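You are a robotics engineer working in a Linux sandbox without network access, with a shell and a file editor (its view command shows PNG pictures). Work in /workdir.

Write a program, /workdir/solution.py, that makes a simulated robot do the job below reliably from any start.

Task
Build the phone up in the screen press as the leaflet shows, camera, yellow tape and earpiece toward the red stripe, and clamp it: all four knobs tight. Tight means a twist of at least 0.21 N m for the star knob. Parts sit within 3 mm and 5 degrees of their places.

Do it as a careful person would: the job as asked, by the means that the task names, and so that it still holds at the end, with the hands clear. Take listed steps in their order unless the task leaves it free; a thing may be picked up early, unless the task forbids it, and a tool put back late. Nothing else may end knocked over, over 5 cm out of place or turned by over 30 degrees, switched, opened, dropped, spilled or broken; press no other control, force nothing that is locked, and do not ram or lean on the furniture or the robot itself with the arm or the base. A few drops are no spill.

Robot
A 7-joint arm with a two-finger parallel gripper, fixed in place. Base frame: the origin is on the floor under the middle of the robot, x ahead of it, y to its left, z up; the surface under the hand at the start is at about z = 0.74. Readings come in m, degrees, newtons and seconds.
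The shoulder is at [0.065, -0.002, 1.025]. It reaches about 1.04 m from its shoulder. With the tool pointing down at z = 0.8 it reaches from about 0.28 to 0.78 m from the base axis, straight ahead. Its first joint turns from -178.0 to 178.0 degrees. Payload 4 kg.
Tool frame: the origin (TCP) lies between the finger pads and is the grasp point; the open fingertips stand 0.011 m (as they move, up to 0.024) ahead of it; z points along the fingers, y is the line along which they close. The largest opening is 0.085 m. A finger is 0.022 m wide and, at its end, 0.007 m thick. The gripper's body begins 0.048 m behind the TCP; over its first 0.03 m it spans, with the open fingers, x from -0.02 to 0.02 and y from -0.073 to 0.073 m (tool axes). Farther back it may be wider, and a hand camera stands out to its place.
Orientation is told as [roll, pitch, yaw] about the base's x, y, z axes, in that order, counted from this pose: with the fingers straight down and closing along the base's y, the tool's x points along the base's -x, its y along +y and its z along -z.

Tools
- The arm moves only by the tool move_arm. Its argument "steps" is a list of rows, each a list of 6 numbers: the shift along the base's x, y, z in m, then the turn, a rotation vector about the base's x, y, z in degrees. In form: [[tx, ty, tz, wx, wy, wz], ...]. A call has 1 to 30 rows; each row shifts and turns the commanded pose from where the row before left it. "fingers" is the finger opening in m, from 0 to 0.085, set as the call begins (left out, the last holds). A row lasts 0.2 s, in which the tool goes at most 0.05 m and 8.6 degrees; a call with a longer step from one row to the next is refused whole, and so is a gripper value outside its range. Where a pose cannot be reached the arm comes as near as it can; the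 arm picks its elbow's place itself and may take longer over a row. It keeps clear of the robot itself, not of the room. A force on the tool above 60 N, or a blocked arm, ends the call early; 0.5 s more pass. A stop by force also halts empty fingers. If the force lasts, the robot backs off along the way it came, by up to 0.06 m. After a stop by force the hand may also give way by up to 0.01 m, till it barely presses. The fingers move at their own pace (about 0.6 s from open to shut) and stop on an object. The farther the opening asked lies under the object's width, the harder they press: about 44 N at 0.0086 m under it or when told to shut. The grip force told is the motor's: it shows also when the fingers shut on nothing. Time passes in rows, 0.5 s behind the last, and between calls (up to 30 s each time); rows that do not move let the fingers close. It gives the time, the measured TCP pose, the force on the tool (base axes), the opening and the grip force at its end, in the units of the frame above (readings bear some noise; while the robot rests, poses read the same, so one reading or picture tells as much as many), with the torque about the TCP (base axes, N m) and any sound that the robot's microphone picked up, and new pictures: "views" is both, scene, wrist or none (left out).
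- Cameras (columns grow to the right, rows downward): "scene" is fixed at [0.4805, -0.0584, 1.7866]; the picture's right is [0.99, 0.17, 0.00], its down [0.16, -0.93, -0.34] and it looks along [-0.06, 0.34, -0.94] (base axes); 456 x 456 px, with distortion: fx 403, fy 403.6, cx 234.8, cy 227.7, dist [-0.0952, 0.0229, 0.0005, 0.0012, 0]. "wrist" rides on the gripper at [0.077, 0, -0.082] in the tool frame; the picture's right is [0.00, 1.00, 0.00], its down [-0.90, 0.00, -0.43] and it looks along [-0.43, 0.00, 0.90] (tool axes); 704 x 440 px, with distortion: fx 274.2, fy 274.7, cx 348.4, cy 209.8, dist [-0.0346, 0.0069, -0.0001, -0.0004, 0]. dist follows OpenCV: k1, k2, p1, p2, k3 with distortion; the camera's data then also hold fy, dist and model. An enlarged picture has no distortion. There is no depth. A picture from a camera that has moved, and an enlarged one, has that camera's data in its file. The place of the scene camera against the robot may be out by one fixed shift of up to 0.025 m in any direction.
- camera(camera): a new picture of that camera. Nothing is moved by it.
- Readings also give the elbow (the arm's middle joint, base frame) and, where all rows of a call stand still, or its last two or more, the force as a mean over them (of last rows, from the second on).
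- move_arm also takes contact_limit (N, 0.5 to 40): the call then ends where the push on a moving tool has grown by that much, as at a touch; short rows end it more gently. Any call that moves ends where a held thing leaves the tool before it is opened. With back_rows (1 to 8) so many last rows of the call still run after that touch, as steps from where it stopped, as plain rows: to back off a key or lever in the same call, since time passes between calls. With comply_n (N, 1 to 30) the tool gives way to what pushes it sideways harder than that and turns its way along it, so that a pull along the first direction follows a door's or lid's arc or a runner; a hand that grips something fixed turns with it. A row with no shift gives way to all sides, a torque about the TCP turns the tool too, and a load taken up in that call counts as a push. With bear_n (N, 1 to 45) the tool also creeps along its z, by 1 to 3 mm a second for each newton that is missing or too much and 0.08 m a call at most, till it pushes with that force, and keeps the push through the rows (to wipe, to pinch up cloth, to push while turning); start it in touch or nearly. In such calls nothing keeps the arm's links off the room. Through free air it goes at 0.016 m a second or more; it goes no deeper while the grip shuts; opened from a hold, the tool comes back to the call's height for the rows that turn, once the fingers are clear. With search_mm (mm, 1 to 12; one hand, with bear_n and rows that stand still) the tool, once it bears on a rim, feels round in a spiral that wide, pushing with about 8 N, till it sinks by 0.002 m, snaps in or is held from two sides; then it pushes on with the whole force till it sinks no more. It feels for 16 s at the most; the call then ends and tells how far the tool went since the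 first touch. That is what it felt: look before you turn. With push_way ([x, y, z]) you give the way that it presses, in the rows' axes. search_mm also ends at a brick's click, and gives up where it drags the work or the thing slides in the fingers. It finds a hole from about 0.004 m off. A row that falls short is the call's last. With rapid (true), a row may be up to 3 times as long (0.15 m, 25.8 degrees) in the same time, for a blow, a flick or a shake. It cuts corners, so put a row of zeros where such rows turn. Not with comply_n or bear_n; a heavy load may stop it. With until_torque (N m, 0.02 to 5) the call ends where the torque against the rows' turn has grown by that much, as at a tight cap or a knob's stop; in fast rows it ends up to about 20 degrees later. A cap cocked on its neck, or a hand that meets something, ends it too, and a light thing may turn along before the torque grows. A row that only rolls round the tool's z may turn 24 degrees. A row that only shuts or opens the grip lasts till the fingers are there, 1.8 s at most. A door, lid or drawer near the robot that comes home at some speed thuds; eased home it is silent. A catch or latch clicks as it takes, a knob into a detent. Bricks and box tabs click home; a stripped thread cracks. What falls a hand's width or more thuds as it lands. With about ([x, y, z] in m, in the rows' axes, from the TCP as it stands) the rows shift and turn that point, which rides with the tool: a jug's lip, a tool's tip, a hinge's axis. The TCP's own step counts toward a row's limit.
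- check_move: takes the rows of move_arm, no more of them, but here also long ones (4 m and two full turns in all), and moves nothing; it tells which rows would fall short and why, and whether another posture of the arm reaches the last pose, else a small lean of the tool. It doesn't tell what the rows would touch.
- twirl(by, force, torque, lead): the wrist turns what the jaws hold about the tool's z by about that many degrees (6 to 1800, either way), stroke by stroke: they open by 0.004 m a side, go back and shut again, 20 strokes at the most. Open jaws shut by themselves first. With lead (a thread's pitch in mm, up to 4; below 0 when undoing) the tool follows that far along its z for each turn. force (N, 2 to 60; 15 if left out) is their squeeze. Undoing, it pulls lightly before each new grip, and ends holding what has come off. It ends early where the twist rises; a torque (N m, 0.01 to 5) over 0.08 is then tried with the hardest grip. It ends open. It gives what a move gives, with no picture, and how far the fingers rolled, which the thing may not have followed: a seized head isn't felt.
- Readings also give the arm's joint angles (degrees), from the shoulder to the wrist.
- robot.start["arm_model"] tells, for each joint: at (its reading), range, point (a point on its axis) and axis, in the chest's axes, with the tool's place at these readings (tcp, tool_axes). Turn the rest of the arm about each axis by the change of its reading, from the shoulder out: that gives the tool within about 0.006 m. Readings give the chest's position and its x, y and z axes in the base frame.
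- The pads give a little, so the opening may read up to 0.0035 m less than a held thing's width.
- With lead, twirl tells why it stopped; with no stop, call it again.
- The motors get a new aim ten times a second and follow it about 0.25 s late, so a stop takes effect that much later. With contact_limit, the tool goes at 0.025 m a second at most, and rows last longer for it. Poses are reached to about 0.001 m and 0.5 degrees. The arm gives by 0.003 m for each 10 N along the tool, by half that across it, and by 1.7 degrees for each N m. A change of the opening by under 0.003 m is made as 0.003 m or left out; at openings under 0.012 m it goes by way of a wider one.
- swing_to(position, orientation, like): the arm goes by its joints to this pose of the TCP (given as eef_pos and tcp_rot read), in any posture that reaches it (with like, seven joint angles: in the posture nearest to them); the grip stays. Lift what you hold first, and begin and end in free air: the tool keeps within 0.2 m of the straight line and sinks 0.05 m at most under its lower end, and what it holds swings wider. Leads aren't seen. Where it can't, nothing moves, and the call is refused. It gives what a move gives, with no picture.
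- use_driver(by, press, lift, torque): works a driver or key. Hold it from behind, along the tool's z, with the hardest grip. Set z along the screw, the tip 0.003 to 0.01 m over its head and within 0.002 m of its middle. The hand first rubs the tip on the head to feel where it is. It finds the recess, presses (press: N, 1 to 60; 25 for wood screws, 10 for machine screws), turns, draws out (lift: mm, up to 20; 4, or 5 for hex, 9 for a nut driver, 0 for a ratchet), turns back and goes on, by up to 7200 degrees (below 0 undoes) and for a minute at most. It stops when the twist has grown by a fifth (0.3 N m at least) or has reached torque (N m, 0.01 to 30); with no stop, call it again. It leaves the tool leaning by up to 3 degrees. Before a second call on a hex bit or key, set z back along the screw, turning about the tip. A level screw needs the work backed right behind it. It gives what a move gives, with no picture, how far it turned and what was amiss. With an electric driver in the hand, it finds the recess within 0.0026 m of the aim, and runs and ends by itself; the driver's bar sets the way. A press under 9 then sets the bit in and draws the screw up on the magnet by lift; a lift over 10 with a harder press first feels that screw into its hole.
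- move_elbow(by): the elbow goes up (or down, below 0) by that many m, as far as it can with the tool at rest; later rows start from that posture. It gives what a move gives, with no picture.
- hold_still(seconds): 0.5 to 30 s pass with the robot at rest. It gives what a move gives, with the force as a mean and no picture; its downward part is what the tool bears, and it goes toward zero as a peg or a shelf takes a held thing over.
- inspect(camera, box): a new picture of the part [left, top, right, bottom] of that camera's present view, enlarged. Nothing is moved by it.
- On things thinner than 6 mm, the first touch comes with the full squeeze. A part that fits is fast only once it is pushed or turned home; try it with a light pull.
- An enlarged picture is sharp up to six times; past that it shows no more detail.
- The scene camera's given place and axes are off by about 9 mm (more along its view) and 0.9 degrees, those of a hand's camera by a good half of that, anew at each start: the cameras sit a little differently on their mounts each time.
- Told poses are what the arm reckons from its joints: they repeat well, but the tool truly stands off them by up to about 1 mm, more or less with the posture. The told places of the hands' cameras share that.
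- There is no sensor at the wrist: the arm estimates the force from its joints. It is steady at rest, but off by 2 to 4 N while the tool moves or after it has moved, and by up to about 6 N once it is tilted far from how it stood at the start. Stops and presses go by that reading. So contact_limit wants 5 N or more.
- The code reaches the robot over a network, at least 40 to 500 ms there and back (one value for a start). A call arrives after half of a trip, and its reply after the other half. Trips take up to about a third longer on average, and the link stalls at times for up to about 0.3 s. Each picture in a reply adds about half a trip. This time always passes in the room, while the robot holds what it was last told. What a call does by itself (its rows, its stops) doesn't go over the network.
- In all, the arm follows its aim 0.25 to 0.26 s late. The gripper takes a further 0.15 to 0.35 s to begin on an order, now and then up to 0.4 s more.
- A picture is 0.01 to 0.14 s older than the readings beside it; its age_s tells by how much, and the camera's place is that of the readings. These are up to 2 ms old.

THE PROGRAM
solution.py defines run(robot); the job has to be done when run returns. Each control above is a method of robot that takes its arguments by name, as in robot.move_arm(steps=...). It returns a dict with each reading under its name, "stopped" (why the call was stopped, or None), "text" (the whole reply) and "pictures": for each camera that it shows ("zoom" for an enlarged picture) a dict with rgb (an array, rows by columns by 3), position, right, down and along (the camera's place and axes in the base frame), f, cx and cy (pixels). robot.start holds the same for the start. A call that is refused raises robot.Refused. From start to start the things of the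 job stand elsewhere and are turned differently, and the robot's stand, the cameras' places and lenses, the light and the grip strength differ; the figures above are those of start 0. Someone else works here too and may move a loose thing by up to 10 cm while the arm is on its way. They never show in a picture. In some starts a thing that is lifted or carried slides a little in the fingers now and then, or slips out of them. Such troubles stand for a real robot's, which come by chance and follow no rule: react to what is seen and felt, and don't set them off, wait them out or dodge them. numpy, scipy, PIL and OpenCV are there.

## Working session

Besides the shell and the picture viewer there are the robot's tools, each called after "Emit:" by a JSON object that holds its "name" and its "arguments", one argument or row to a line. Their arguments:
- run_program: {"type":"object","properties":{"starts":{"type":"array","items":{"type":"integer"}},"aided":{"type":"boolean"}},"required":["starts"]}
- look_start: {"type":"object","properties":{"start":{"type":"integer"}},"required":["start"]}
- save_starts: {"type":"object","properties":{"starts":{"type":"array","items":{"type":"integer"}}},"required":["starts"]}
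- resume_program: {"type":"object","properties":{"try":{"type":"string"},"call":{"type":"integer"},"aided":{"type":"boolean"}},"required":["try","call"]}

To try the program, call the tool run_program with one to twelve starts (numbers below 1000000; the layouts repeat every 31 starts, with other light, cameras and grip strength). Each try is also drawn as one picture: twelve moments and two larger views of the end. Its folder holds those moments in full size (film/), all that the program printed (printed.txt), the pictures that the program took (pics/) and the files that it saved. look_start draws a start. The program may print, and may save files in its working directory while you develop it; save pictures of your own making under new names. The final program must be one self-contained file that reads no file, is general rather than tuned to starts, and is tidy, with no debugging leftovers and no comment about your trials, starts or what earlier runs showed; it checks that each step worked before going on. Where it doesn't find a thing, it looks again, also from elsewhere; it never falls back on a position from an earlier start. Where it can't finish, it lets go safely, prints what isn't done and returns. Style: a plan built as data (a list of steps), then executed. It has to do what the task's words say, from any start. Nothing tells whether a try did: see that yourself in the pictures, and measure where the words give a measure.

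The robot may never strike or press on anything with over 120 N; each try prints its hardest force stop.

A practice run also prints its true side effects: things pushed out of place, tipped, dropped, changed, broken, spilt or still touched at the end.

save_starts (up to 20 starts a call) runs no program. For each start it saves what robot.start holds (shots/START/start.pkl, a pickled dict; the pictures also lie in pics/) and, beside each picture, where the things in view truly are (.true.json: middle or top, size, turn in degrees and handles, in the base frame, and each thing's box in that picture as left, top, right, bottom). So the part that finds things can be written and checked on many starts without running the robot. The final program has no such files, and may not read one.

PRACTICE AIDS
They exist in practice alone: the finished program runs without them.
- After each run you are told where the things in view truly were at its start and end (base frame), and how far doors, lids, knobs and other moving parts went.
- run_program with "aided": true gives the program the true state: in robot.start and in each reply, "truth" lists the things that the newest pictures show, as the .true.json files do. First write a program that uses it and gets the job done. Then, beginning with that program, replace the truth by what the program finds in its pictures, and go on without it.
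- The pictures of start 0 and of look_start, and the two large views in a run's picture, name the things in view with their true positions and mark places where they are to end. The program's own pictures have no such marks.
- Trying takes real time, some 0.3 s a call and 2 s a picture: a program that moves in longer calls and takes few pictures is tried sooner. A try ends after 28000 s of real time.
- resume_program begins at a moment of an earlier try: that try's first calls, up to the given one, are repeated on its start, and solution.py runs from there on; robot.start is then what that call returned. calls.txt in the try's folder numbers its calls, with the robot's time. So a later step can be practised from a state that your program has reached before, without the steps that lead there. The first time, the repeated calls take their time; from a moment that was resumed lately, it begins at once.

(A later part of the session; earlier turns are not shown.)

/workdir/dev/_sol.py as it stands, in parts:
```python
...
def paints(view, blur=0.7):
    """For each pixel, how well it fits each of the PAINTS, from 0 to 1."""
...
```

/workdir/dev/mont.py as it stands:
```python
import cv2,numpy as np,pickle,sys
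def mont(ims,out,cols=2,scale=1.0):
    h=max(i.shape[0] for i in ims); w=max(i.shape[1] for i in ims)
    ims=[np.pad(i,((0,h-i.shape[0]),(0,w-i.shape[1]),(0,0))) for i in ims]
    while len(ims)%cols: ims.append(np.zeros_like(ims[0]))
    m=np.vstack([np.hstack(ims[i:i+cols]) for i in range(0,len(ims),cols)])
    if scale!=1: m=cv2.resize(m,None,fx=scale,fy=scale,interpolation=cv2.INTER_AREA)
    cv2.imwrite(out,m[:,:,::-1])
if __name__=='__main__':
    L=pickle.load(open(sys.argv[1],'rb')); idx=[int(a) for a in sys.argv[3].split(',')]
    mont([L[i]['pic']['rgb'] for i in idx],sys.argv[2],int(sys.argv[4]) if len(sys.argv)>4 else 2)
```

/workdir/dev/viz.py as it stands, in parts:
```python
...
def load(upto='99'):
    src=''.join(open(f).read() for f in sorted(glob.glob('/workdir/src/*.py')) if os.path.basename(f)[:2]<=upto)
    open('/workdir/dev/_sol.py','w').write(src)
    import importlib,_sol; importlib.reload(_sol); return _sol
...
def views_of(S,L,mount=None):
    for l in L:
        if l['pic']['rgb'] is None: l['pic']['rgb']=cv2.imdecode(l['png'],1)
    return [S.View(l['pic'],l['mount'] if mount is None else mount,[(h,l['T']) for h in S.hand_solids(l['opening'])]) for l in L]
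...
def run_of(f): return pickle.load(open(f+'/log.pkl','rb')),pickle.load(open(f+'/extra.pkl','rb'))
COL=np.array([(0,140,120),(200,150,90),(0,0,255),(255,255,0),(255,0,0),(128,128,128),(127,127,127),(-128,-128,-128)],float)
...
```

```bash
cd /workdir; cat src/75_choose.py src/80_work.py
```

```text
# ---------------------------------------------------------------- choosing a grip

APPROACH, STEEPEST = 0.035, 53
WIDE_PLAY, NARROW_PLAY = 12 * MM, 6 * MM


@dataclass
class Move:
    """How a part is picked up, and where it goes: to its seat, or down again to be gripped anew."""
    grip: np.ndarray
    width: float
    play: float
    goal: np.ndarray
    final: bool


def headroom(T, openings, obstacles):
    """How far a tool pose must be raised for the hand to be clear of the obstacles."""
    points = apply(T, np.vstack([hand_skin(opening) for opening in openings]))
    return next((by for by in np.arange(0, 20, 0.5) * MM if clearance(points + by * Z, obstacles, MM) > 0.7 * MM), np.inf)


class Chooser:
    """Chooses the move that takes a measured part nearest to its seat."""

    def __init__(self, chain, bench, thing, step):
        self.chain, self.bench, self.thing, self.step = chain, bench, thing, step
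        self.firm, self.movable = bench.firm(thing), bench.movable(thing)
        self.spots = bench.bare_spots(thing)

    def reached(self, T, way):
        return all(self.chain.posture(shifted(T, share * way), 1) is not None for share in (0, 1))

    @staticmethod
    def swept(T, width, play, way):
        opened = apply(T, hand_skin(width + play))
        return np.vstack([apply(T, hand_skin(width))] + [opened + share * way for share in (0, 0.25, 0.5, 1)])

    def picking(self, grip, width):
        """What it costs to pick the part up by a grip, and how far to open; None if it cannot be done."""
        T = self.thing.T @ grip
        way, options = -APPROACH * T[:3, 2], []
        failed = sum(4 for other in self.bench.failed_grips if np.less(apart(T, other), (0.012, 20)).all())
        if self.reached(T, way):
            for cost, play in ((0, WIDE_PLAY), (0.5, NARROW_PLAY)):
                points = self.swept(T, width, play, way)
                if clearance(points, self.firm, 2 * MM) > 0.9 * MM:
                    crowded = 2 - clearance(points, self.movable, 2 * MM) / MM
                    options.append((cost + failed + crowded, play))
                    if crowded < 0.01:
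                        break
        return min(options, default=None)

    def seating(self, grip, width):
        """A seat for the part, turned so that the hand can set it in by this grip, or None."""
        goals = [place @ flat(0, 0, 0, yaw) for place in self.bench.vacant(self.step) for yaw in self.step.yaws]
        goals = [goal for goal in goals if self.reached(goal @ grip, 0.05 * Z)]
        for goal in sorted(goals, key=lambda goal: np.abs(self.chain.posture(goal @ grip)[4:7:2]).sum()):
            if self.thing.shape in FLAT_PARTS:
                if headroom(goal @ grip, (width, width + NARROW_PLAY), self.firm) < min(self.step.entry + 9, 15) * MM:
                    return goal
            elif clearance(self.swept(goal @ grip, width, NARROW_PLAY, 0.03 * Z), self.firm + self.movable, 2 * MM) > 1.2 * MM:
                return goal

    def resting(self, grip, width, up, height):
        """A pose over a bare spot, with this direction up, that the hand can let the part go in, or None.

        The part lies crosswise to the arm there, since the hand leans best to its sides.
        """
        shape, R = self.thing.shape, aligning(up, Z)
        across = heading(R @ (Z if abs(up[2]) < 0.93 else grip[:3, 2]))
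        for spot, side in product(self.spots, (90, -90, 65, -65)):
            turned = turn(Z, heading(spot - self.bench.shoulder) + side - across) @ R
            goal = pose(turned, np.r_[(spot - turned @ shape.middle)[:2], spot[2] + height])
            way = -APPROACH * (goal @ grip)[:3, 2]
            if self.reached(goal @ grip, way) and clearance(
                    self.swept(goal @ grip, width, NARROW_PLAY, way), self.firm + self.movable, 2 * MM) > 0.9 * MM:
                return goal

    def candidates(self, grips):
        """Rows of a cost, a grip's index, the part's direction that is to be up and its height when let go."""
        shape, T = self.thing.shape, self.thing.T
        floor = min(self.bench.ground(self.thing.middle + 0.015 * way) for way in (X, -X, Y, -Y))
        usable = np.flatnonzero((grips.leans(T[2, :3]) < STEEPEST)
                                & (grips.lowest(T[2, :3], NARROW_PLAY) > floor - T[2, 3] + 0.9 * MM))
        grips = grips[usable]
        base = grips.weakness + (grips.leans(T[2, :3]) / 30) ** 2
        final = grips.leans(Z) < self.step.lean
        if shape is KNOB:
            final &= np.linalg.norm(grips.poses[:, :2, 3], axis=1) < 0.5 * MM
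        rows = [np.c_[base + (grips.leans(Z) / 15) ** 2, usable, np.zeros((len(usable), 4))][final]]
        now = rest_of(shape, T)[1] if shape in RESTS else 0
        for up, count, tumble in set_downs(shape) if shape in RESTS else ():
            touching = -(shape.points @ up).min()
            height = np.maximum(touching, 1.5 * MM - grips.lowest(up, NARROW_PLAY))
            cost = (base + (grips.leans(up) / 30) ** 2 + (height - touching) / (3 * MM) + (tumble / 25) ** 2
                    + 8 + 8 * count + 8 * (count >= now > 0))
            good = (grips.leans(up) < STEEPEST) & (height < touching + 6 * MM)
            rows.append(np.c_[cost, usable, np.tile(up, (len(usable), 1)), height][good])
        rows = np.vstack(rows)
        return rows[rows[:, 0].argsort()]

    def choose(self):
        grips, picks, misses = grips_of(self.thing.shape), {}, Counter()
        least, best = np.inf, None
        for cost, k, *up, height in self.candidates(grips):
            k, final = int(k), not any(up)
            if cost >= least or (best and len(picks) > 2500):
                break
            if k not in picks:
                picks[k] = self.picking(grips.poses[k], grips.widths[k])
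            if picks[k] and cost + picks[k][0] < least and misses[k] < 6:
                grip, width = grips.poses[k], grips.widths[k]
                goal = self.seating(grip, width) if final else self.resting(grip, width, np.array(up), height)
                misses[k] += goal is None
                if goal is not None:
                    least, best = cost + picks[k][0], Move(grip, width, picks[k][1], goal, final)
        if not best:
            raise Trouble('the part cannot be gripped where it lies')
        return best


# ---------------------------------------------------------------- picking up and setting in

SQUEEZE, YIELD = 9 * MM, 0.3 * MM


@dataclass
class Held:
    """A part in the fingers: its pose in the tool's frame, and the tool's pose where it was picked up."""
    thing: Thing
    T: np.ndarray
    width: float
    source: np.ndarray

    @property
    def shape(self):
        return self.thing.shape


class Handler(Finder):
    """Picks parts up and puts them down."""

    def pick(self, thing, move):
        """Grip a measured part and lift it."""
        arm, bench, shape = self.arm, self.bench, thing.shape
        arm.fingers(move.width + move.play)
        self.travel(thing.T @ move.grip @ pose(p=-APPROACH * Z))
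        prior = belief(thing.T, (2, 2, 0.03), (0.03, 0.03, 0.03 if shape is SPACER else 2))
        result = locate(shape, thing.T, [self.close_up(thing)], 4, prior, bench.bodies(thing))
        if result.score < 0.4 or apart(result.T, thing.T)[0] > 3 * MM:
            raise Trouble('the part is not where it was')
        thing.T = result.T
        T = thing.T @ move.grip
        arm.line(T @ pose(p=-10 * MM * Z), 0.01, contact_limit=10)
        arm.line(T, 2 * MM, contact_limit=8)
        if apart(arm.T, T)[0] > 2 * MM:
            arm.line(T @ pose(p=-APPROACH * Z))
            raise Trouble('the fingers met something on their way to the part')
        arm.fingers(move.width - SQUEEZE)
        off = difference(inv(arm.T) @ thing.T, inv(move.grip)) * [1, 0, 1, 0, 1, 0]
        self.held = Held(thing, nudged(inv(move.grip), off), move.width, arm.T)
        bench.loose.remove(thing)
        self.regard(True)
        arm.shift(0.03 * Z, 0.01)

    def regard(self, fresh=False):
        """Measure how the part sits in the fingers.

        One picture shows well where a part is across the line of sight, but poorly how far off
        it is. So its height is taken as it was, unless it has slid, and then it has slid downward.
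        """
        arm, held = self.arm, self.held
        if abs(arm.opening - held.width + 1.5 * MM) > 3.5 * MM:
            raise Slip('the part is not in the fingers')
        arm.rest()
        shape, large = SQUASHED_PAD if held.shape is PAD else held.shape, held.shape in FLAT_PARTS
        views, others = [arm.zoom(apply(arm.T @ held.T, shape.points), 0.012)], self.bench.bodies()
        T, across = arm.T @ held.T, arm.T[:3, 1]
        ahead = unit(np.cross(across, Z))
        axes = np.column_stack([ahead, across, np.cross(ahead, across)])
        prior = belief(T, (3, 1, 0.03), (0.15, 0.1, 1) if large else (0.3, 0.7, 0.7), axes)
        result = locate(shape, T, views, 4, prior, others, axes=axes.T[:2])
        moved = not fresh and abs((result.T - T)[:3, 3] @ ahead) > 1 * MM
        if moved or result.score < 0.6:
            prior = belief(T, (2 if large else 0.3, 1, 5), (1, 15, 2), axes)
            starts = [nudged(T, np.r_[axes[:, 2] * sunk * MM, across * np.radians(tip)])
                      for sunk in (0, -4, -8, 4) for tip in (0, -7, 7)]
            slid = best_of(locate(shape, start, views, 6, prior, others, axes=axes.T[:2]) for start in starts)
            if slid.score > result.score + (-0.1 if moved else 0.15):
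                result = slid
        if result.score < 0.3:
            raise Trouble('the part does not sit in the fingers as it should')
        held.T = inv(arm.T) @ result.T
        return result

    def let_go(self, way=None):
        arm, held = self.arm, self.held
        held.thing.T, self.held = arm.T @ held.T, None
        arm.fingers(max(held.width + NARROW_PLAY, arm.opening))
        arm.shift(-APPROACH * arm.T[:3, 2] if way is None else way, 0.008)

    def lay_down(self, T):
        """Lower the hand to a pose, or till the part touches, and leave the part there to be measured anew."""
        arm, thing = self.arm, self.held.thing
        arm.line(shifted(T, 9 * MM * Z), 0.005)
        arm.line(T, 1 * MM, contact_limit=5)
        self.let_go()
        if thing.shape in SMALL_PARTS:
            thing.T, thing.measured, thing.doubt = pose(p=thing.middle), False, -1.0
        self.bench.loose.append(thing)

    def set_down(self, goal):
        """Put the held part on a bare spot."""
        self.travel(shifted(goal @ inv(self.held.T), 0.02 * Z))
        self.regard()
        self.lay_down(goal @ inv(self.held.T))

    def put_back(self):
        """Return the held part to where it was picked up."""
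        arm, source = self.arm, self.held.source
        arm.shift(Z * max(self.bench.level + 0.115 - arm.T[2, 3], 0), 0.01)
        self.travel(shifted(source, 0.03 * Z))
        self.lay_down(source)

    def look_after(self, thing):
        """Look where a part has got to that has left the fingers."""
        bench, place = self.bench, apply(thing.T, thing.shape.middle)
        if thing.shape in FLAT_PARTS:
            thing.T, thing.doubt = shifted(thing.T, Z * (bench.ground(place) - thing.T[2, 3])), -1.0
            bench.loose.append(thing)
        else:
            self.travel(self.viewpoint(np.r_[place[:2], bench.level], (0.28, 0.24)))
            bench.refresh([self.arm.picture()], place, 0.22)


# ---------------------------------------------------------------- setting parts in

class Worker(Handler):
    """Does the steps of the plan."""

    def sight(self, guide):
        """The pose of the press or of a part built in, as the camera sees it from here."""
        view = self.arm.zoom(apply(guide.T, guide.shape.points))
        others = [(solid, thing.T) for thing in self.bench.built if thing is not guide for solid in thing.solids]
        others += placed(self.held.shape, self.arm.T @ self.held.T) if self.held else []
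        result = fit(guide.shape, guide.T, [view], (2.5, 1.5, 0.8, 0.5),
                     belief(guide.T, (1, 1, 0.2), (0.05, 0.05, 0.3)), others)
        return result.T if result.score > 0.5 else guide.T

    def bring(self, step, goal):
        """Carry the held part over its seat. The phone's parts stay low and pass between the studs."""
        arm, held, press = self.arm, self.held, self.bench.press
        if held.shape in PHONE_PARTS:
            side = np.sign(apply(inv(press), arm.T[:3, 3])[0])
            gate = pose(goal[:3, :3], apply(press, [side * (0.05 + held.shape.points[:, 0].max()), 0, 0.033]))
            self.travel(gate @ inv(held.T))
            self.regard()
            arm.line(shifted(goal, Z * (gate - goal)[2, 3]) @ inv(held.T), 0.015)
        else:
            self.travel(shifted(goal @ inv(held.T), (step.entry + 18) * MM * Z))

    def line_up(self, step, goal):
        """Hold the part right over its seat; tells the tool's pose at the seat and how high it must stay over that."""
        arm, bench, held = self.arm, self.bench, self.held
        guide = next((thing for thing in bench.built if thing.shape is step.guide), Thing(PRESS, bench.press))
        for count in range(6):
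            self.regard()
            T = self.sight(guide) @ inv(guide.T) @ goal @ inv(held.T)
            drop = step.thread * MM
            if held.shape in FLAT_PARTS:
                drop = headroom(T, (arm.opening, held.width + NARROW_PLAY), bench.firm())
            if drop == np.inf:
                raise Trouble('the hand has no room at the seat')
            over = shifted(T, max((step.entry + 3.5) * MM, drop) * Z)
            if count and arm.misses(over) < (0.4 + 0.1 * count) * step.margin * MM and abs((over - arm.T)[2, 3]) < 1.5 * MM:
                break
            arm.settle(over, 0.35 * step.margin * MM)
        return T, drop

    def lower(self, level, push):
        """Sink to a level in short steps, giving way to a sloping rim; tells how far over it the hand was held up."""
        arm, give = self.arm, push * YIELD
        while True:
            lag = arm.T[:3, 3] - arm.aim[:3, 3]
            left = arm.aim[2, 3] - level + give
            if lag[2] > max(give, 2 * MM):
                arm.rest()
                lag = arm.T[:3, 3] - arm.aim[:3, 3]
            if lag[2] > max(give, 2 * MM) or left < 1 * MM:
                return arm.T[2, 3] - level
            aside = lag * [1, 1, 0] * (lag[2] > 1.2 * MM)
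            if not arm.shift(aside - min(left, 2.5 * MM) * Z, 1.3 * MM):
                return arm.T[2, 3] - level

    def set_in(self, step, goal):
        """Lower the held part into its seat and let it go."""
        arm, held = self.arm, self.held
        self.bring(step, goal)
        for _ in range(4):
            T, drop = self.line_up(step, goal)
            level, allowed = T[2, 3] + drop, max(0.4 * (step.entry * MM - drop), 2.5 * MM)
            push = step.push if drop <= step.thread * MM else 0
            if self.lower(level, push) > allowed and held.shape not in PHONE_PARTS:
                arm.rows([REST] * 3, bear_n=10, search_mm=3)
                self.lower(level, push)
            self.regard()
            if (arm.T @ held.T - goal)[2, 3] - drop < allowed:
                break
            arm.shift(Z * (T[2, 3] + (step.entry + 8) * MM - arm.aim[2, 3]), 0.004)
        else:
            raise Trouble('the part does not go into its seat')
        if step.thread:
            self.twirl((step.thread - 0.8) / LEAD * 360, 0.08)
        self.let_go(0.04 * Z)

    def twirl(self, degrees, torque):
        """Screw a knob down; tells whether the twist rose to the torque, and how far the fingers rolled."""
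        arm = self.arm
        reading = arm.note(arm.robot.twirl(by=float(np.clip(degrees, 6, 1800)), force=15, torque=torque, lead=LEAD))
        arm.aim = arm.T
        return 'twist' in str(reading['stopped']), abs(reading.get('fingers rolled', degrees))

    def measure(self, thing, step, goal, views):
        """The fit of a part that was let go over its seat. A flat part may ride on a rim."""
        shape = thing.shape
        starts = [goal] if shape is not KNOB else [shifted(goal, lift * MM * Z) for lift in (1, 4, 7)]
        for way in np.r_[goal[:3, :2].T, -goal[:3, :2].T] if shape in PHONE_PARTS else ():
            slope = step.entry * MM / np.ptp(apply(goal, shape.points) @ way)
            starts.append(nudged(goal, np.r_[way * 2 * MM + Z * step.entry * MM / 2, np.cross(way, Z) * slope]))
        prior = belief(goal, (3, 3, 3), (5, 5, 60 if shape is KNOB else 3))
        return best_of(locate(shape, T, views, 2.5, prior, self.bench.bodies(thing), SPINS[KNOB] if shape is KNOB else (0,))
                       for T in starts)

    def inspect(self, thing, step, goal):
        """Look at a part from a few sides; tells whether it sits in its seat, or None if it is not seen there."""
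        bench, shape, views = self.bench, thing.shape, []
        for count in range(1, 5):
            if count > 1:
                self.travel(self.viewpoint(apply(goal, shape.middle), (0.19, 0.23), views))
            press = self.sight(Thing(PRESS, bench.press))
            views.append(self.arm.zoom(apply(goal, shape.points), 0.012))
            views[-1].T = bench.press @ inv(press) @ views[-1].T
            if count > 1:
                result = self.measure(thing, step, goal, views)
                aimed = goal @ flat(0, 0, 0, heading((inv(goal) @ result.T)[:3, 0]) if step.yaws is ANY_YAW else 0)
                off = (apply(result.T, shape.points) - apply(aimed, shape.points)) / MM
                if result.score > 0.5 and np.hypot(*off.T[:2]).max() < 3 and off[:, 2].max() < 2.2 + 0.6 * step.thread:
                    thing.T = shifted(aimed, (result.T - goal)[:3, 3] * [1, 1, shape is KNOB])
                    return True
                if result.score > 0.5 and count > 2:
                    thing.T = result.T
                    return False

    def coax(self, thing, goal):
        """Press on a flat part that rides on a rim, and draw it along into its seat."""
        arm, bench = self.arm, self.bench
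        top = apply(thing.T, thing.shape.middle * [1, 1, 2])
        arm.fingers(0)
        options = [pose(goal[:3, :3] @ turn(Z, yaw) @ DOWN, top + Z * fingertip(0)) for yaw in range(0, 360, 90)]
        options = [T for T in options if arm.chain.posture(T, 1) is not None]
        T = max(options, key=lambda T: clearance(apply(T, hand_skin(0)), boxes(PRESS.solids[3:], bench.press), 0.01)
                - 1e-5 * np.abs(arm.chain.posture(T) - arm.joints).max())
        self.travel(shifted(T, 0.05 * Z))
        arm.line(shifted(T, 4 * MM * Z), 0.01, contact_limit=8)
        arm.line(shifted(T, -4 * MM * Z), 1 * MM, contact_limit=5)
        d = difference(goal, thing.T)
        way = (d[:3] + unit(d[:3] * [1, 1, 0]) * 1.5 * MM) * [1, 1, 0]
        arm.rows(rows_between(arm.aim, nudged(arm.aim, np.r_[way, 0, 0, d[5]]), 0.7 * MM, 1) + [REST] * 2, bear_n=7)
        arm.shift(0.05 * Z, 0.008)
        arm.fingers(0.06)

    def check(self, thing, step, goal):
        """See to it that a part sits in its seat, and list it as built in."""
        bench = self.bench
        guide = next((other for other in bench.built if other.shape is step.guide), None)
        if guide:
            goal = guide.T @ inv(bench.press) @ goal
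        for tries in range(4, -1, -1):
            thing.T = goal
            bench.built.append(thing)
            seated = self.inspect(thing, step, goal)
            if seated:
                return
            if seated is None or thing.shape not in PHONE_PARTS or not tries:
                break
            self.coax(thing, goal)
            bench.built.remove(thing)
        bench.built.remove(thing)
        if seated is None:
            self.look_after(thing)
        else:
            bench.loose.append(thing)
        raise Trouble('the part does not sit in its seat')

    def advance(self, step):
        """Take one part of a step to its seat, or to where it can be gripped better."""
        thing = self.find(step.shape)
        thing.doubt += 0.3
        move = Chooser(self.arm.chain, self.bench, thing, step).choose()
        self.bench.failed_grips.append(thing.T @ move.grip)
        try:
            self.pick(thing, move)
            self.bench.failed_grips.pop()
            if not move.final:
                return self.set_down(move.goal)
            self.set_in(step, move.goal)
        except Slip:
            if self.held:
                self.let_go(0.05 * Z)
            if not move.final or gap(thing.T[:3, 3], move.goal[:3, 3]) > 0.015:
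                self.look_after(thing)
                raise
        self.check(thing, step, move.goal)

    def free_hand(self):
        if self.held:
            thing = self.held.thing
            try:
                self.put_back()
            except Slip:
                self.let_go(0.05 * Z)
                self.look_after(thing)

    def fit_parts(self, step):
        troubles = 0
        while self.bench.vacant(step):
            try:
                self.advance(step)
            except Trouble as trouble:
                print(f'{step.name}: {trouble}')
                troubles += 1
                self.free_hand()
                if troubles > 7 or 'nowhere' in str(trouble):
                    raise

    def turn_knob(self, knob, degrees, torque):
        """Turn a knob that sits on its stud; tells whether it held against the torque."""
        arm = self.arm
        T = pose(turn(Z, heading(self.outward(knob.middle)) - 90) @ DOWN, apply(knob.T, [0, 0, 5 * MM + fingertip(0.0285)]))
        arm.fingers(0.042)
        self.travel(shifted(T, 0.03 * Z))
        arm.line(T, 0.005, contact_limit=10)
        if apart(arm.T, T)[0] > 3 * MM:
            arm.shift(0.03 * Z)
            raise Trouble('the fingers met something on their way to the knob')
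        held, rolled = self.twirl(degrees, torque)
        arm.shift(0.03 * Z, 0.01)
        return held and rolled < 25

    def clamp(self, step):
        bench = self.bench
        seats = [bench.press @ step.knobs.seats[k] for k in (0, 2, 1, 3)]
        knobs = [min(bench.built, key=lambda thing: (thing.shape is not KNOB, apart(thing.T, T)[0])) for T in seats]
        turns = [step.turn + max((knob.T - T)[2, 3] / MM - 0.8, 0) / LEAD * 360 for knob, T in zip(knobs, seats)]
        for _ in range(12):
            if all([self.turn_knob(knob, degrees, step.torque) for knob, degrees in zip(knobs, turns)]):
                return
            turns = [step.turn] * 4
        raise Trouble('the knobs do not get tight')

    def do(self, step):
        {Fitting: self.fit_parts, Clamping: self.clamp}[type(step)](step)
```

```bash
cd /workdir; cat dev/rec.py dev/t4.py dev/dg.sh dev/rd.py dev/mkres.py dev/r5.py dev/r6.py
```

```text
import pickle,time as _time,os as _os
LOG=[]
TAG=['']
NAMES={id(v):k for k,v in list(globals().items()) if isinstance(v,Shape)}
np.set_printoptions(suppress=True,precision=2,linewidth=170)
def show(T): return '%s yaw %.1f tilt %.1f'%(np.round(T[:3,3]*1000,1),heading(T[:3,0]),angle(T[:3,2],Z))
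def sd(A,B):
    d=difference(inv(B)@A,np.eye(4)); return '%s %s'%(np.round(d[:3]*1000,2),np.round(np.degrees(d[3:]),1))
def dump_bench(b):
    th=lambda t:(NAMES[id(t.shape)],t.T,t.measured)
    return dict(level=b.level,outline=b.outline,fixtures={NAMES[id(k)]:v for k,v in b.fixtures.items()},loose=[th(t) for t in b.loose],built=[th(t) for t in b.built],spots=b.spots)
def save(**extra):
    pickle.dump(LOG,open('log.pkl','wb')); pickle.dump(dict(extra,reads=READS,start=W[0].arm.robot.start),open('extra.pkl','wb'))
W=[None]
_view=Arm.view
def _logged(self,picture):
    v=_view(self,picture); w=W[0]; ok,enc=cv2.imencode('.png',picture['rgb'])
    LOG.append(dict(pic=dict(picture,rgb=None),png=enc,T=self.T,opening=self.opening,mount=self.mount,tag=TAG[0],t=self.reading['t'],call=CALLS[0],
                    bench=w and dict(dump_bench(w.bench),spots=None),held=w and w.held and (NAMES[id(w.held.shape)],w.held.T)))
    v.n=len(LOG)-1; return v
Arm.view=_logged
CALLS=[0]
READS=[]
class Spy:
    def __init__(s,r): s.r=r; s.start=r.start; s.Refused=r.Refused; s.truth=None
    def __getattr__(s,n):
        def call(**k):
            try: o=getattr(s.r,n)(**k)
            except s.Refused as e: print('   REFUSED',n,e); raise
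            finally: CALLS[0]+=1
            READS.append((CALLS[0],n,k,{a:b for a,b in o.items() if a!='pictures'}))
            if o.get('truth'): s.truth=o['truth']
            if n=='twirl' or o.get('stopped') or k.get('bear_n') or 'sound' in o:
                print('   #%d'%CALLS[0],n,{a:b for a,b in k.items() if a not in ('steps','position','orientation','like')},'->',o.get('stopped'),np.array(o['eef_pos'])*1e3,'F',o['wrist_force'],'M',o['wrist_torque'],'op %.1f'%(o['opening']*1e3),o.get('sound',''),{a:b for a,b in o.items() if a in ('fingers rolled','strokes')} or '')
            return o
        return call
def _wrap(cls,name,after=None):
    f=getattr(cls,name)
    def g(self,*a,**k):
        old=TAG[0]; TAG[0]=name; pre=(W[0].held.T.copy() if W[0].held else None)
        try: r=f(self,*a,**k)
        finally: TAG[0]=old
        if after: print(' %s #%d p%d'%(name,CALLS[0],len(LOG)-1),after(self,a,r,pre))
        return r
    setattr(cls,name,g)
LAST=[None]
_fit=fit
def fit(*a,**k):
    LAST[0]=_fit(*a,**k); return LAST[0]
def _nm(t): return NAMES[id(t.shape)]
_wrap(Worker,'sweep'); _wrap(Worker,'calibrate',lambda s,a,r,p:show(s.bench.press))
_wrap(Worker,'examine_small',lambda s,a,r,p:'%s %s %s'%(_nm(a[0]),r,show(a[0].T)))
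_wrap(Worker,'examine_flat',lambda s,a,r,p:'%s %s %s %.2f'%(_nm(a[0]),r,show(a[0].T),LAST[0].score))
_wrap(Chooser,'choose',lambda s,a,m,p:'w%.0f+%.0f %.0f>%.0f %s'%(m.width*1e3,m.play*1e3,angle((s.thing.T@m.grip)[:3,2],-Z),angle((m.goal@m.grip)[:3,2],-Z),'seat' if m.final else 'down '+show(m.goal)))
_wrap(Worker,'pick',lambda s,a,r,p:'op %.1f grip %.0f'%(s.arm.opening*1e3,s.arm.reading['gripper_force']))
def _rg(s,a,r,p):
    d=np.r_[(apply(s.held.T,s.held.shape.middle)-apply(p,s.held.shape.middle))*1e3,np.degrees(difference(s.held.T,p)[3:])]
    return '%s%.2f %s'%('SLID ' if abs(d[2])>0.8 or abs(d[4])>2 else '',r.score,d)
_wrap(Worker,'regard',_rg)
_wrap(Worker,'sight',lambda s,a,r,p:'%.2f %s'%(LAST[0].score,sd(r,a[0].T)))
_wrap(Worker,'measure',lambda s,a,r,p:'%.2f high %.1f %s'%(r.score,(apply(r.T,a[0].shape.points)[:,2]-apply(a[2],a[0].shape.points)[:,2]).max()*1e3,sd(r.T,a[2])))
_wrap(Worker,'inspect',lambda s,a,r,p:'%s'%r)
_wrap(Worker,'coax',lambda s,a,r,p:''); _wrap(Worker,'put_back',lambda s,a,r,p:''); _wrap(Worker,'look_after',lambda s,a,r,p:'')
_wrap(Arm,'settle',lambda s,a,r,p:'%.2f'%(s.misses(a[0])*1e3))
_let=Worker.let_go
def _let_go(self,*a,**k):
    print(' let_go #%d'%CALLS[0],show(inv(self.bench.press)@self.arm.T@self.held.T),'F',self.arm.force); return _let(self,*a,**k)
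Worker.let_go=_let_go
_wrap(Worker,'lower',lambda s,a,r,p:'short %.1f lag %s F %s'%(r*1e3,(s.arm.T[:3,3]-s.arm.aim[:3,3])*1e3,s.arm.force))
def run(robot):
    w=W[0]=Worker(Spy(robot)); t0=_time.time()
    try:
        w.survey()
        for step in PLAN:
            print('==',step.name); w.do(step)
        print('DONE')
    except Trouble as e:
        print('TROUBLE',e)
    except Exception:
        import traceback; print('CRASH',traceback.format_exc())
    finally:
        print('t',w.arm.reading['t'],'real',_time.time()-t0,'cpu',_time.process_time())
        save(bench=dump_bench(w.bench),mount=w.arm.mount,offset=w.arm.offset,camera=w.arm.camera)
        print('\n'*3000)
#!/bin/bash
for r in /workdir/runs/$1*; do echo "## $(basename $r)"; grep -v '^$' $r/printed.txt | grep -E "${2:-^[a-zA-Z]|^=|SLID|inspect .*(False|None)|coax|look_after|put_back|REFUSED}" | cut -c1-${3:-170}; done
import pickle,sys,glob,numpy as np
np.set_printoptions(suppress=True,precision=1,linewidth=200)
E=pickle.load(open(glob.glob('/workdir/runs/%s*'%sys.argv[1])[0]+'/extra.pkl','rb'))
for c,n,k,o in E['reads']:
    if int(sys.argv[2])<=c<=int(sys.argv[3]) and n not in('camera','inspect'):
        st=np.array(k.get('steps',[[0]*6])).sum(0)*[1e3,1e3,1e3,1,1,1]
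        print(c,n[:8],st if n=='move_arm' else k.get('position',''),{a:b for a,b in k.items() if a in('fingers','contact_limit','bear_n')} or '',np.array(o['eef_pos'])*1e3,o['tcp_rot'],'F',o['wrist_force'],'op %.1f'%(o['opening']*1e3),np.array(o['joint angles']).round().astype(int),(o.get('stopped') or '')[:50])
# mkres.py RUN CALL -> dev/_state.py : state of the program at that call
import sys,pickle,base64,zlib,glob,re,os
import numpy as np
run=glob.glob('/workdir/runs/%s*'%sys.argv[1])[0]; call=int(sys.argv[2])
L=pickle.load(open(run+'/log.pkl','rb')); E=pickle.load(open(run+'/extra.pkl','rb'))
n=int(re.search(r'start(\d+)',run).group(1))
st=E.get('start') or pickle.load(open('/workdir/shots/%d/start.pkl'%n,'rb'))
st=dict(st); pic=dict(st['pictures']['wrist']); pic['rgb']=np.zeros_like(pic['rgb']); st['pictures']={'wrist':pic}
l=next((l for l in L if l['call']>call),L[-1])
d=dict(start=st,bench=dict(l['bench'],spots=E['bench']['spots']),held=l['held'],mount=l['mount'],call=call,offset=E['offset'],camera=E['camera'])
print(l['tag'],l['call'],l['held'] and l['held'][0],[t[0] for t in d['bench']['built']],[t[0] for t in d['bench']['loose']])
open('/workdir/dev/_state.py','w').write('''
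import base64,zlib
STATE=pickle.loads(zlib.decompress(base64.b64decode(%r)))
def resumed(robot,width=None):
    spy=Spy(robot); spy.start=STATE['start']; w=W[0]=Worker(spy); b,d=w.bench,STATE['bench']; G=globals()
    b.level,b.outline,b.spots=d['level'],d['outline'],d['spots']
    b.fixtures={G[k]:v for k,v in d['fixtures'].items()}
    b.loose=[Thing(G[k],T,m) for k,T,m in d['loose']]; b.built=[Thing(G[k],T,m) for k,T,m in d['built']]
    w.arm.mount,w.arm.offset,w.arm.camera=STATE['mount'],STATE['offset'],STATE['camera']; CALLS[0]=STATE['call']; w.arm.rest(); w.arm.aim=w.arm.T
    if STATE['held']: w.held=Held(Thing(G[STATE['held'][0]],w.arm.T@STATE['held'][1],True),STATE['held'][1],width or w.arm.opening,w.arm.T)
    return w
'''%base64.b64encode(zlib.compress(pickle.dumps(d))).decode())
import sys; sys.path.insert(0,'dev')
from viz import *
S=load('89'); np.set_printoptions(suppress=True,precision=2,linewidth=170); ims=[]
for a in sys.argv[1:]:
    r,k=a.split(':'); k=int(k); L,E=run_of(glob.glob('runs/%s*'%r)[0]); l=L[k]; v=views_of(S,[l])[0]; b=bench_of(S,l['bench'])
    items=[(getattr(S,l['held'][0]),l['T']@l['held'][1])] if l['held'] else []
    im=overlay(S,v,items,b.bodies()); cv2.putText(im,'%s %s #%d'%(a,l['tag'],l['call']),(5,18),0,.6,(255,255,0),2); ims.append(im)
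mont(ims,'dev/m.png',3)
import sys; sys.path.insert(0,'dev')
from viz import *
S=load('89'); ims=[]
for a in sys.argv[1:]:
    r,k=a.split(':'); k=int(k); L,E=run_of(glob.glob('runs/%s*'%r)[0]); l=L[k]; v=views_of(S,[l])[0]; b=bench_of(S,l['bench'])
    im=np.ascontiguousarray((255*(v.rgb/255.)**.7).astype('u1'))
    for solid,T in b.bodies():
        px=v.project(S.apply(T,solid.points))
        if np.abs(px).max()<6000: cv2.polylines(im,[cv2.convexHull(np.int32(px))],True,(0,255,0),1)
    cv2.putText(im,'%s %s #%d'%(a,l['tag'],l['call']),(5,18),0,.6,(255,255,0),2); ims.append(im)
mont(ims,'dev/m.png',3)
```

```bash
cd /workdir; cat dev/viz.py; ls dev runs | tr '\n' ' '; df -h /workdir | tail -1; nproc
```

```text
import cv2,numpy as np,pickle,glob,os,sys
sys.path.insert(0,'/workdir/dev')
from mont import mont
def load(upto='99'):
    src=''.join(open(f).read() for f in sorted(glob.glob('/workdir/src/*.py')) if os.path.basename(f)[:2]<=upto)
    open('/workdir/dev/_sol.py','w').write(src)
    import importlib,_sol; importlib.reload(_sol); return _sol
def overlay(S,view,items,others=(),gamma=0.7,reach=None):
    im=np.ascontiguousarray((255*(view.rgb/255.)**gamma).astype('u1'))
    for shape,T in items:
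        p,px,n,t=S.edges_in_view(shape,T,view,others)
        for a,b in zip(px,n):
            cv2.circle(im,tuple(np.int32(a*16)),14,(0,255,0),-1,cv2.LINE_AA,4)
        if reach:
            m=S.match(shape,T,view,reach*1e-3,others); e=m.errors(T)*m.scale
            for a,b,k,w in zip(px,n,e,m.weights):
                if w<0.15: cv2.circle(im,tuple(np.int32(a*16)),24,(255,0,255),-1,cv2.LINE_AA,4)
                else: cv2.line(im,tuple(np.int32(a*16)),tuple(np.int32((a-b*k)*16)),(255,0,0),1,cv2.LINE_AA,4)
    return im
def rectify(S,view,T,x0,x1,y0,y1,z,res=8,grid=10):
    xs=np.arange(x0,x1,1/res); ys=np.arange(y1,y0,-1/res); A,B=np.meshgrid(xs,ys)
    im=view.sample(view.rgb,view.project(S.apply(T,np.stack([A,B,0*A+z],-1)*1e-3)))
    im=np.ascontiguousarray((255*(im/255.)**0.7).astype('u1'))
    if grid:
        for g in range(int(np.ceil(x0/grid))*grid,int(x1),grid):
            u=int(round((g-x0)*res)); im[::4,u]=(255,255,0); cv2.putText(im,str(g),(u+1,10),0,.35,(255,0,0))
        for g in range(int(np.ceil(y0/grid))*grid,int(y1),grid):
            u=min(int(round((y1-g)*res)),len(ys)-1); im[u,::4]=(255,255,0); cv2.putText(im,str(g),(0,u-1),0,.35,(255,0,0))
    return im
def views_of(S,L,mount=None):
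    for l in L:
        if l['pic']['rgb'] is None: l['pic']['rgb']=cv2.imdecode(l['png'],1)
    return [S.View(l['pic'],l['mount'] if mount is None else mount,[(h,l['T']) for h in S.hand_solids(l['opening'])]) for l in L]
def bench_of(S,d):
    b=S.Bench(np.array([.06,0,1.025])); b.level,b.outline=d['level'],d['outline']
    b.fixtures={getattr(S,k):v for k,v in d['fixtures'].items()}
    b.loose=[S.Thing(getattr(S,k),T,m) for k,T,m in d['loose']]; b.built=[S.Thing(getattr(S,k),T,m) for k,T,m in d['built']]
    return b
def run_of(f): return pickle.load(open(f+'/log.pkl','rb')),pickle.load(open(f+'/extra.pkl','rb'))
COL=np.array([(0,140,120),(200,150,90),(0,0,255),(255,255,0),(255,0,0),(128,128,128),(127,127,127),(-128,-128,-128)],float)
def paint(S,ch): return np.ascontiguousarray(np.clip(np.dstack([ch.shares[p] for p in S.PAINTS])@COL,0,255).astype('u1')[::-1])
dev: _sol.py _state.py b1.py b2.py base.py build.sh bundle.py c1.py c2.py dg.sh grip1.py grip2.py h1.py h2.py leaf1.png leaf2.png leaf3.png m.png m1.png m2.png meas1.py meas2.py meas3.py meas4.py meas5.py meas6.py mkres.py mont.py mount0.pkl o1.py o2.py o3.py o4.py o5.py o6.py o7.py o8.py o9.py p1.py p2.py r1.py r2.py r3.py r4.py r5.py r6.py r7.py rd.py rec.py scenes_a.png scenes_b.png scenes_c.png t1.py t2.py t3.py t4.py t5.py t6.py t7.py t8.py v1.py v2.py v3.py viz.py wr_a.png  runs: 002_start1 003_start0 004_start0 005_start0 006_start0 007_start0 008_start13 009_start13 010_start0 010_start11 010_start3 010_start5 011_start0 011_start13 012_start0 012_start13 013_start11 013_start16 013_start2 013_start3 013_start5 013_start7 014_start0 015_start0 016_start13 016_start3 017_start13 018_start1 018_start13 019_start1 020_start1 021_start1 022_start1 022_start13 022_start2 023_start2 024_start2 025_start2 026_start2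 027_start0 027_start1 027_start2 027_start4 028_start2 029_start2 030_start2 030_start4 030_start5 030_start6 030_start8 030_start9 031_start2 031_start5 031_start6 031_start8 031_start9 032_start5 033_start5 /dev/vda        252G  5.5G   76G   7% /
2
```

```bash
cd /workdir; dev/dg.sh 031 | cut -c1-150 | head -120
```

```text
## 031_start2
== corner stops
 regard #119 p35 SLID 0.63 [-0.08 -0.01  0.38 -0.    2.34  0.18]
 regard #131 p39 SLID 0.92 [ 0.18  0.29 -0.04 -0.   -3.07  1.15]
== housing
== logic board
== battery
== screen
== pressure pad
== clamp bars
== spacers
== star knobs
== clamp
DONE
t 2581.6 real 1083.0590710639954 cpu 76.568930684
## 031_start5
== corner stops
 regard #145 p39 SLID 0.85 [-0.61  0.25  0.26 -0.69 -6.38 -0.47]
 regard #200 p50 SLID 0.95 [-1.72  0.37  1.02  0.02 -0.01  0.05]
corner stops: the part is not where it was
corner stops: the fingers met something on their way to the part
   REFUSED swing_to it found no way there; nothing moved
corner stops: the fingers met something on their way to the part
== housing
== logic board
== battery
== screen
== pressure pad
 regard #700 p191 SLID 0.88 [ 0.12 -0.15 -0.85  0.03  0.35 -0.1 ]
== clamp bars
== spacers
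== star knobs
 regard #1221 p343 SLID 0.77 [ 0.28  0.31 -0.86  0.06 -1.62 -0.  ]
== clamp
TROUBLE the knobs do not get tight
t 3918.6 real 1691.9973969459534 cpu 102.588275002
## 031_start6
== corner stops
 regard #194 p54 SLID 0.94 [-1.09  0.54  4.05  0.04 -1.2  -0.34]
== housing
== logic board
== battery
== screen
== pressure pad
== clamp bars
 regard #596 p185 SLID 0.91 [-1.62  0.04  2.92  0.13  0.46 -0.05]
== spacers
== star knobs
 regard #850 p257 SLID 0.73 [ 0.41  0.05 -0.58 -0.05 -2.44 -0.36]
star knobs: the part does not sit in the fingers as it should
 put_back #900 p271 
 regard #1005 p304 SLID 0.74 [ 0.41  0.06 -0.36 -0.08 -2.17 -0.19]
== clamp
DONE
t 2845.9 real 1103.016137123108 cpu 83.806731893
## 031_start8
== corner stops
== housing
== logic board
== battery
== screen
== pressure pad
== clamp bars
 regard #561 p177 SLID 0.57 [ 1.93  0.11  0.86  0.02  1.29 -0.07]
clamp bars: the part does not sit in the fingers as it should
 put_back #590 p185 
== spacers
 regard #669 p209 SLID 1.00 [-0.07 -0.   -2.43  0.01  0.13 -0.  ]
spacers: the part is not where it was
== star knobs
star knobs: the part does not sit in the fingers as it should
 put_back #1005 p306 
 regard #1029 p312 SLID 0.73 [ 0.51  0.07 -0.52 -0.01 -2.89 -0.05]
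== clamp
DONE
t 2517.3 real 1130.7708656787872 cpu 105.839238374
## 031_start9
== corner stops
corner stops: the part is not where it was
 regard #221 p65 SLID 0.89 [-0.26  0.01  2.58 -0.06 -0.73  0.04]
== housing
== logic board
== battery
 regard #427 p125 SLID 0.98 [ 0.39 -0.02  2.46  0.77 -5.99  0.13]
== screen
== pressure pad
== clamp bars
== spacers
== star knobs
   REFUSED swing_to it found no way there; nothing moved
star knobs: the fingers met something on their way to the part
 regard #1022 p303 SLID 0.77 [ 1.1   0.09 -1.82 -0.01 -0.37  0.08]
star knobs: the fingers met something on their way to the part
 regard #1104 p326 SLID 0.82 [ 0.17  0.3  -1.74 -0.05 -0.98 -0.49]
== clamp
DONE
t 2597.5 real 1065.2453186511993 cpu 98.809291625
```

```bash
cd /workdir; for s in 2 5 9; do echo "## $s"; grep -v '^$' runs/031_start$s/printed.txt | sed -n '/== star/,$p' | grep -E 'twirl|== |measure' | sed -E "s/'force': 15, //; s/, 'lead': 1.25//; s/F \[.*\] M \[[^]]*\]//" | cut -c1-190 | head -28; done
```

```text
## 2
== star knobs
   #797 twirl {'by': 1612.8000000000002, 'torque': 0.08} -> None [387.6 441.5 832.3]  op 42.1  {'fingers rolled': 910.0, 'strokes': 6}
 measure #807 p246 0.76 high 3.7 [-0.06 -0.17  3.48] [ 0.6  0.8 48.1]
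   #840 twirl {'by': 1612.8000000000002, 'torque': 0.08} -> None [321.2 375.1 834.1]  op 42.1  {'fingers rolled': 920.0, 'strokes': 6}
 measure #850 p260 0.87 high 3.9 [-0.35  0.1   3.74] [ 0.7  0.  39.6]
   #883 twirl {'by': 1612.8000000000002, 'torque': 0.08} -> None [277.2 420.5 833. ]  op 42.1  {'fingers rolled': 940.0, 'strokes': 6}
 measure #893 p274 0.84 high 3.8 [-0.35  0.04  3.61] [ 0.5  0.4 19. ]
   #959 twirl {'by': 1612.8000000000002, 'torque': 0.08} -> None [342.3 486.2 832.1]  op 42.1  {'fingers rolled': 930.0, 'strokes': 6}
 measure #969 p294 0.82 high 3.5 [-0.3   0.01  3.32] [ 0.6  0.4 29.9]
== clamp
   #974 twirl {'by': 950.0493116464196, 'torque': 0.4} -> None [275.9 419.9 828.1]  op 42.1  {'fingers rolled': 950.0, 'strokes': 6}
   #981 twirl {'by': 910.85348759698, 'torque': 0.4} -> None [387.9 441.  827.1]  op 41.6  {'fingers rolled': 911.0, 'strokes': 6}
   #988 twirl {'by': 987.998394934638, 'torque': 0.4} -> the twist at the wrist rose to the torque asked for [321.8 374.3 828.4]  op 42.1  {'fingers rolled': 876.0, 'strokes': 7}
   #994 twirl {'by': 864.5925790449551, 'torque': 0.4} -> None [343.4 485.9 828.4]  op 40.8  {'fingers rolled': 706.0, 'strokes': 9}
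   #1001 twirl {'by': 140.0, 'torque': 0.4} -> the twist at the wrist rose to the torque asked for [276.6 419.6 829.5]  op 41.6  {'fingers rolled': 1.0, 'strokes': 2}
   #1007 twirl {'by': 140.0, 'torque': 0.4} -> the twist at the wrist rose to the torque asked for [388.3 440.8 830.3]  op 42.4  {'fingers rolled': 1.0, 'strokes': 2}
   #1013 twirl {'by': 140.0, 'torque': 0.4} -> the twist at the wrist rose to the torque asked for [321.8 374.5 830.1]  op 41.1  {'fingers rolled': 17.0, 'strokes': 2}
   #1019 twirl {'by': 140.0, 'torque': 0.4} -> the twist at the wrist rose to the torque asked for [342.8 486.1 828.9]  op 42.4  {'fingers rolled': 35.0, 'strokes': 2}
   #1025 twirl {'by': 140.0, 'torque': 0.4} -> the twist at the wrist rose to the torque asked for [276.4 419.5 829.6]  op 41.6  {'fingers rolled': 1.0, 'strokes': 2}
   #1031 twirl {'by': 140.0, 'torque': 0.4} -> the twist at the wrist rose to the torque asked for [388.1 440.9 830.7]  op 42.4  {'fingers rolled': 1.0, 'strokes': 2}
   #1037 twirl {'by': 140.0, 'torque': 0.4} -> the twist at the wrist rose to the torque asked for [321.4 374.7 829.9]  op 42.4  {'fingers rolled': 1.0, 'strokes': 2}
   #1043 twirl {'by': 140.0, 'torque': 0.4} -> the twist at the wrist rose to the torque asked for [342.8 486.2 830.1]  op 42.4  {'fingers rolled': 1.0, 'strokes': 2}
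## 5
== star knobs
   #1107 twirl {'by': 1612.8000000000002, 'torque': 0.08} -> None [458.5 371.3 831.2]  op 42.5  {'fingers rolled': 920.0, 'strokes': 6}
 measure #1117 p310 0.77 high 3.7 [0.05 0.09 3.54] [-0.6  0.6 40.3]
   #1149 twirl {'by': 1612.8000000000002, 'torque': 0.08} -> None [391.1 304.4 831. ]  op 42.5  {'fingers rolled': 930.0, 'strokes': 6}
 measure #1160 p324 0.72 high 3.7 [-0.06  0.07  3.51] [ 0.4  0.5 30.3]
   #1193 twirl {'by': 1612.8000000000002, 'torque': 0.08} -> None [413.2 416.6 831.9]  op 42.5  {'fingers rolled': 910.0, 'strokes': 6}
 measure #1203 p338 0.75 high 3.8 [-0.2  -0.33  3.62] [-0.9 -0.1 51.2]
   #1236 twirl {'by': 1612.8000000000002, 'torque': 0.08} -> None [346.2 350.4 832.1]  op 42.5  {'fingers rolled': 930.0, 'strokes': 6}
 measure #1247 p352 0.75 high 3.8 [0.02 0.02 3.61] [-0.6 -0.1 30.8]
== clamp
   #1252 twirl {'by': 948.712890849321, 'torque': 0.4} -> None [346.2 350.  826.3]  op 42.1  {'fingers rolled': 949.0, 'strokes': 6}
   #1259 twirl {'by': 928.0691337454376, 'torque': 0.4} -> None [457.8 371.9 826.2]  op 41.3  {'fingers rolled': 928.0, 'strokes': 6}
   #1266 twirl {'by': 921.1953610512954, 'torque': 0.4} -> it turns too hard, or the strokes slip, at about 0.36 N m [392.  304.7 825.6]  op 42.1  {'fingers rolled': 800.0, 'strokes': 6}
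   #1273 twirl {'by': 950.8201701500409, 'torque': 0.4} -> it turns too hard, or the strokes slip, at about 0.32 N m [412.9 416.1 825.8]  op 41.0  {'fingers rolled': 752.0, 'strokes': 8}
   #1280 twirl {'by': 140.0, 'torque': 0.4} -> the twist at the wrist rose to the torque asked for [346.  350.1 830.2]  op 42.1  {'fingers rolled': 1.0, 'strokes': 2}
   #1286 twirl {'by': 140.0, 'torque': 0.4} -> None [457.3 371.6 830. ]  op 41.3  {'fingers rolled': 140.0, 'strokes': 3}
   #1292 twirl {'by': 140.0, 'torque': 0.4} -> the twist at the wrist rose to the torque asked for [391.5 303.9 830.4]  op 42.1  {'fingers rolled': 29.0, 'strokes': 2}
   #1298 twirl {'by': 140.0, 'torque': 0.4} -> None [412.4 416.5 830. ]  op 42.5  {'fingers rolled': 140.0, 'strokes': 2}
   #1304 twirl {'by': 140.0, 'torque': 0.4} -> None [346.4 349.5 829.9]  op 42.1  {'fingers rolled': 140.0, 'strokes': 3}
   #1310 twirl {'by': 140.0, 'torque': 0.4} -> the twist at the wrist rose to the torque asked for [458.  371.2 830.2]  op 42.1  {'fingers rolled': 29.0, 'strokes': 2}
   #1316 twirl {'by': 140.0, 'torque': 0.4} -> the twist at the wrist rose to the torque asked for [391.3 305.  829.9]  op 41.7  {'fingers rolled': 29.0, 'strokes': 2}
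   #1322 twirl {'by': 140.0, 'torque': 0.4} -> the twist at the wrist rose to the torque asked for [413.1 416.1 830.4]  op 42.1  {'fingers rolled': 2.0, 'strokes': 2}
   #1328 twirl {'by': 140.0, 'torque': 0.4} -> the twist at the wrist rose to the torque asked for [346.2 349.6 830. ]  op 41.7  {'fingers rolled': 85.0, 'strokes': 4}
   #1334 twirl {'by': 140.0, 'torque': 0.4} -> None [458.  371.3 830.1]  op 41.3  {'fingers rolled': 140.0, 'strokes': 3}
   #1340 twirl {'by': 140.0, 'torque': 0.4} -> the twist at the wrist rose to the torque asked for [391.5 304.8 830.2]  op 42.1  {'fingers rolled': 29.0, 'strokes': 2}
   #1346 twirl {'by': 140.0, 'torque': 0.4} -> None [412.7 416.2 829.8]  op 42.1  {'fingers rolled': 140.0, 'strokes': 3}
   #1352 twirl {'by': 140.0, 'torque': 0.4} -> None [346.8 349.7 830.1]  op 42.1  {'fingers rolled': 140.0, 'strokes': 3}
   #1358 twirl {'by': 140.0, 'torque': 0.4} -> the twist at the wrist rose to the torque asked for [457.8 371.5 830.1]  op 41.7  {'fingers rolled': 1.0, 'strokes': 2}
## 9
== star knobs
   #895 twirl {'by': 1612.8000000000002, 'torque': 0.08} -> None [528.6 441.2 834. ]  op 42.0  {'fingers rolled': 720.0, 'strokes': 5}
 measure #905 p273 0.58 high 5.5 [ 1.26 -0.08  5.17] [ 0.2 -1.4 -0.3]
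   #970 twirl {'by': 1612.8000000000002, 'torque': 0.08} -> None [462.7 375.3 835. ]  op 42.0  {'fingers rolled': 920.0, 'strokes': 6}
 measure #980 p293 0.69 high 3.9 [-0.21  0.11  3.5 ] [ 0.9  1.3 40.2]
   #1061 twirl {'by': 1612.8000000000002, 'torque': 0.08} -> None [484.7 487.  833.7]  op 41.7  {'fingers rolled': 890.0, 'strokes': 6}
 measure #1071 p317 0.67 high 3.8 [ 0.12 -0.19  3.46] [-1.  -0.9 24.3]
   #1120 twirl {'by': 1612.8000000000002, 'torque': 0.08} -> None [418.1 421.5 836.9]  op 41.7  {'fingers rolled': 910.0, 'strokes': 6}
 measure #1130 p335 0.73 high 4.0 [-0.07 -0.14  3.64] [-1.3  0.1  3.1]
== clamp
   #1135 twirl {'by': 958.6220359625405, 'torque': 0.4} -> None [417.8 420.7 829.4]  op 42.0  {'fingers rolled': 959.0, 'strokes': 6}
   #1142 twirl {'by': 1398.1212460730842, 'torque': 0.4} -> None [529.7 441.4 829.9]  op 42.0  {'fingers rolled': 990.0, 'strokes': 6}
   #1149 twirl {'by': 916.6382202670097, 'torque': 0.4} -> None [463.6 375.2 828.4]  op 41.7  {'fingers rolled': 917.0, 'strokes': 6}
   #1156 twirl {'by': 904.8412977757882, 'torque': 0.4} -> None [484.4 487.1 830. ]  op 41.7  {'fingers rolled': 810.0, 'strokes': 6}
   #1163 twirl {'by': 140.0, 'torque': 0.4} -> the twist at the wrist rose to the torque asked for [417.8 420.7 831.6]  op 42.3  {'fingers rolled': 1.0, 'strokes': 2}
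   #1169 twirl {'by': 140.0, 'torque': 0.4} -> the twist at the wrist rose to the torque asked for [529.7 441.7 833.2]  op 42.0  {'fingers rolled': 87.0, 'strokes': 3}
   #1175 twirl {'by': 140.0, 'torque': 0.4} -> the twist at the wrist rose to the torque asked for [463.1 375.2 831.7]  op 42.0  {'fingers rolled': 0.0, 'strokes': 2}
   #1181 twirl {'by': 140.0, 'torque': 0.4} -> the twist at the wrist rose to the torque asked for [484.2 487.2 832. ]  op 41.7  {'fingers rolled': 41.0, 'strokes': 2}
   #1187 twirl {'by': 140.0, 'torque': 0.4} -> the twist at the wrist rose to the torque asked for [418.  420.8 832.1]  op 42.0  {'fingers rolled': 1.0, 'strokes': 2}
   #1193 twirl {'by': 140.0, 'torque': 0.4} -> the twist at the wrist rose to the torque asked for [529.8 441.7 833.9]  op 41.7  {'fingers rolled': 1.0, 'strokes': 2}
   #1199 twirl {'by': 140.0, 'torque': 0.4} -> the twist at the wrist rose to the torque asked for [462.9 375.8 831.6]  op 42.3  {'fingers rolled': 1.0, 'strokes': 2}
   #1205 twirl {'by': 140.0, 'torque': 0.4} -> the twist at the wrist rose to the torque asked for [485.  486.4 831.2]  op 42.0  {'fingers rolled': 2.0, 'strokes': 2}
```

```bash
cd /workdir; cat > dev/r8.py <<'EOF'
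import sys; sys.path.insert(0,'dev')
from viz import *
S=load('89'); ims=[]
for a in sys.argv[1:]:
    r,k=a.split(':'); k=int(k); L,E=run_of(glob.glob('runs/%s*'%r)[0]); l=L[k]; v=views_of(S,[l])[0]
    im=np.ascontiguousarray(v.rgb.copy()); cv2.putText(im,'%s %s #%d'%(a,l['tag'],l['call']),(5,18),0,.6,(255,255,0),2); ims.append(im)
    ims.append(np.ascontiguousarray(np.clip(S.paints(v)@COL,0,255).astype('u1')))
mont(ims,'dev/m.png',2)
EOF
python3 dev/r8.py 031_start2:273 031_start9:316 031_start5:337
```

```text
(no output)
```

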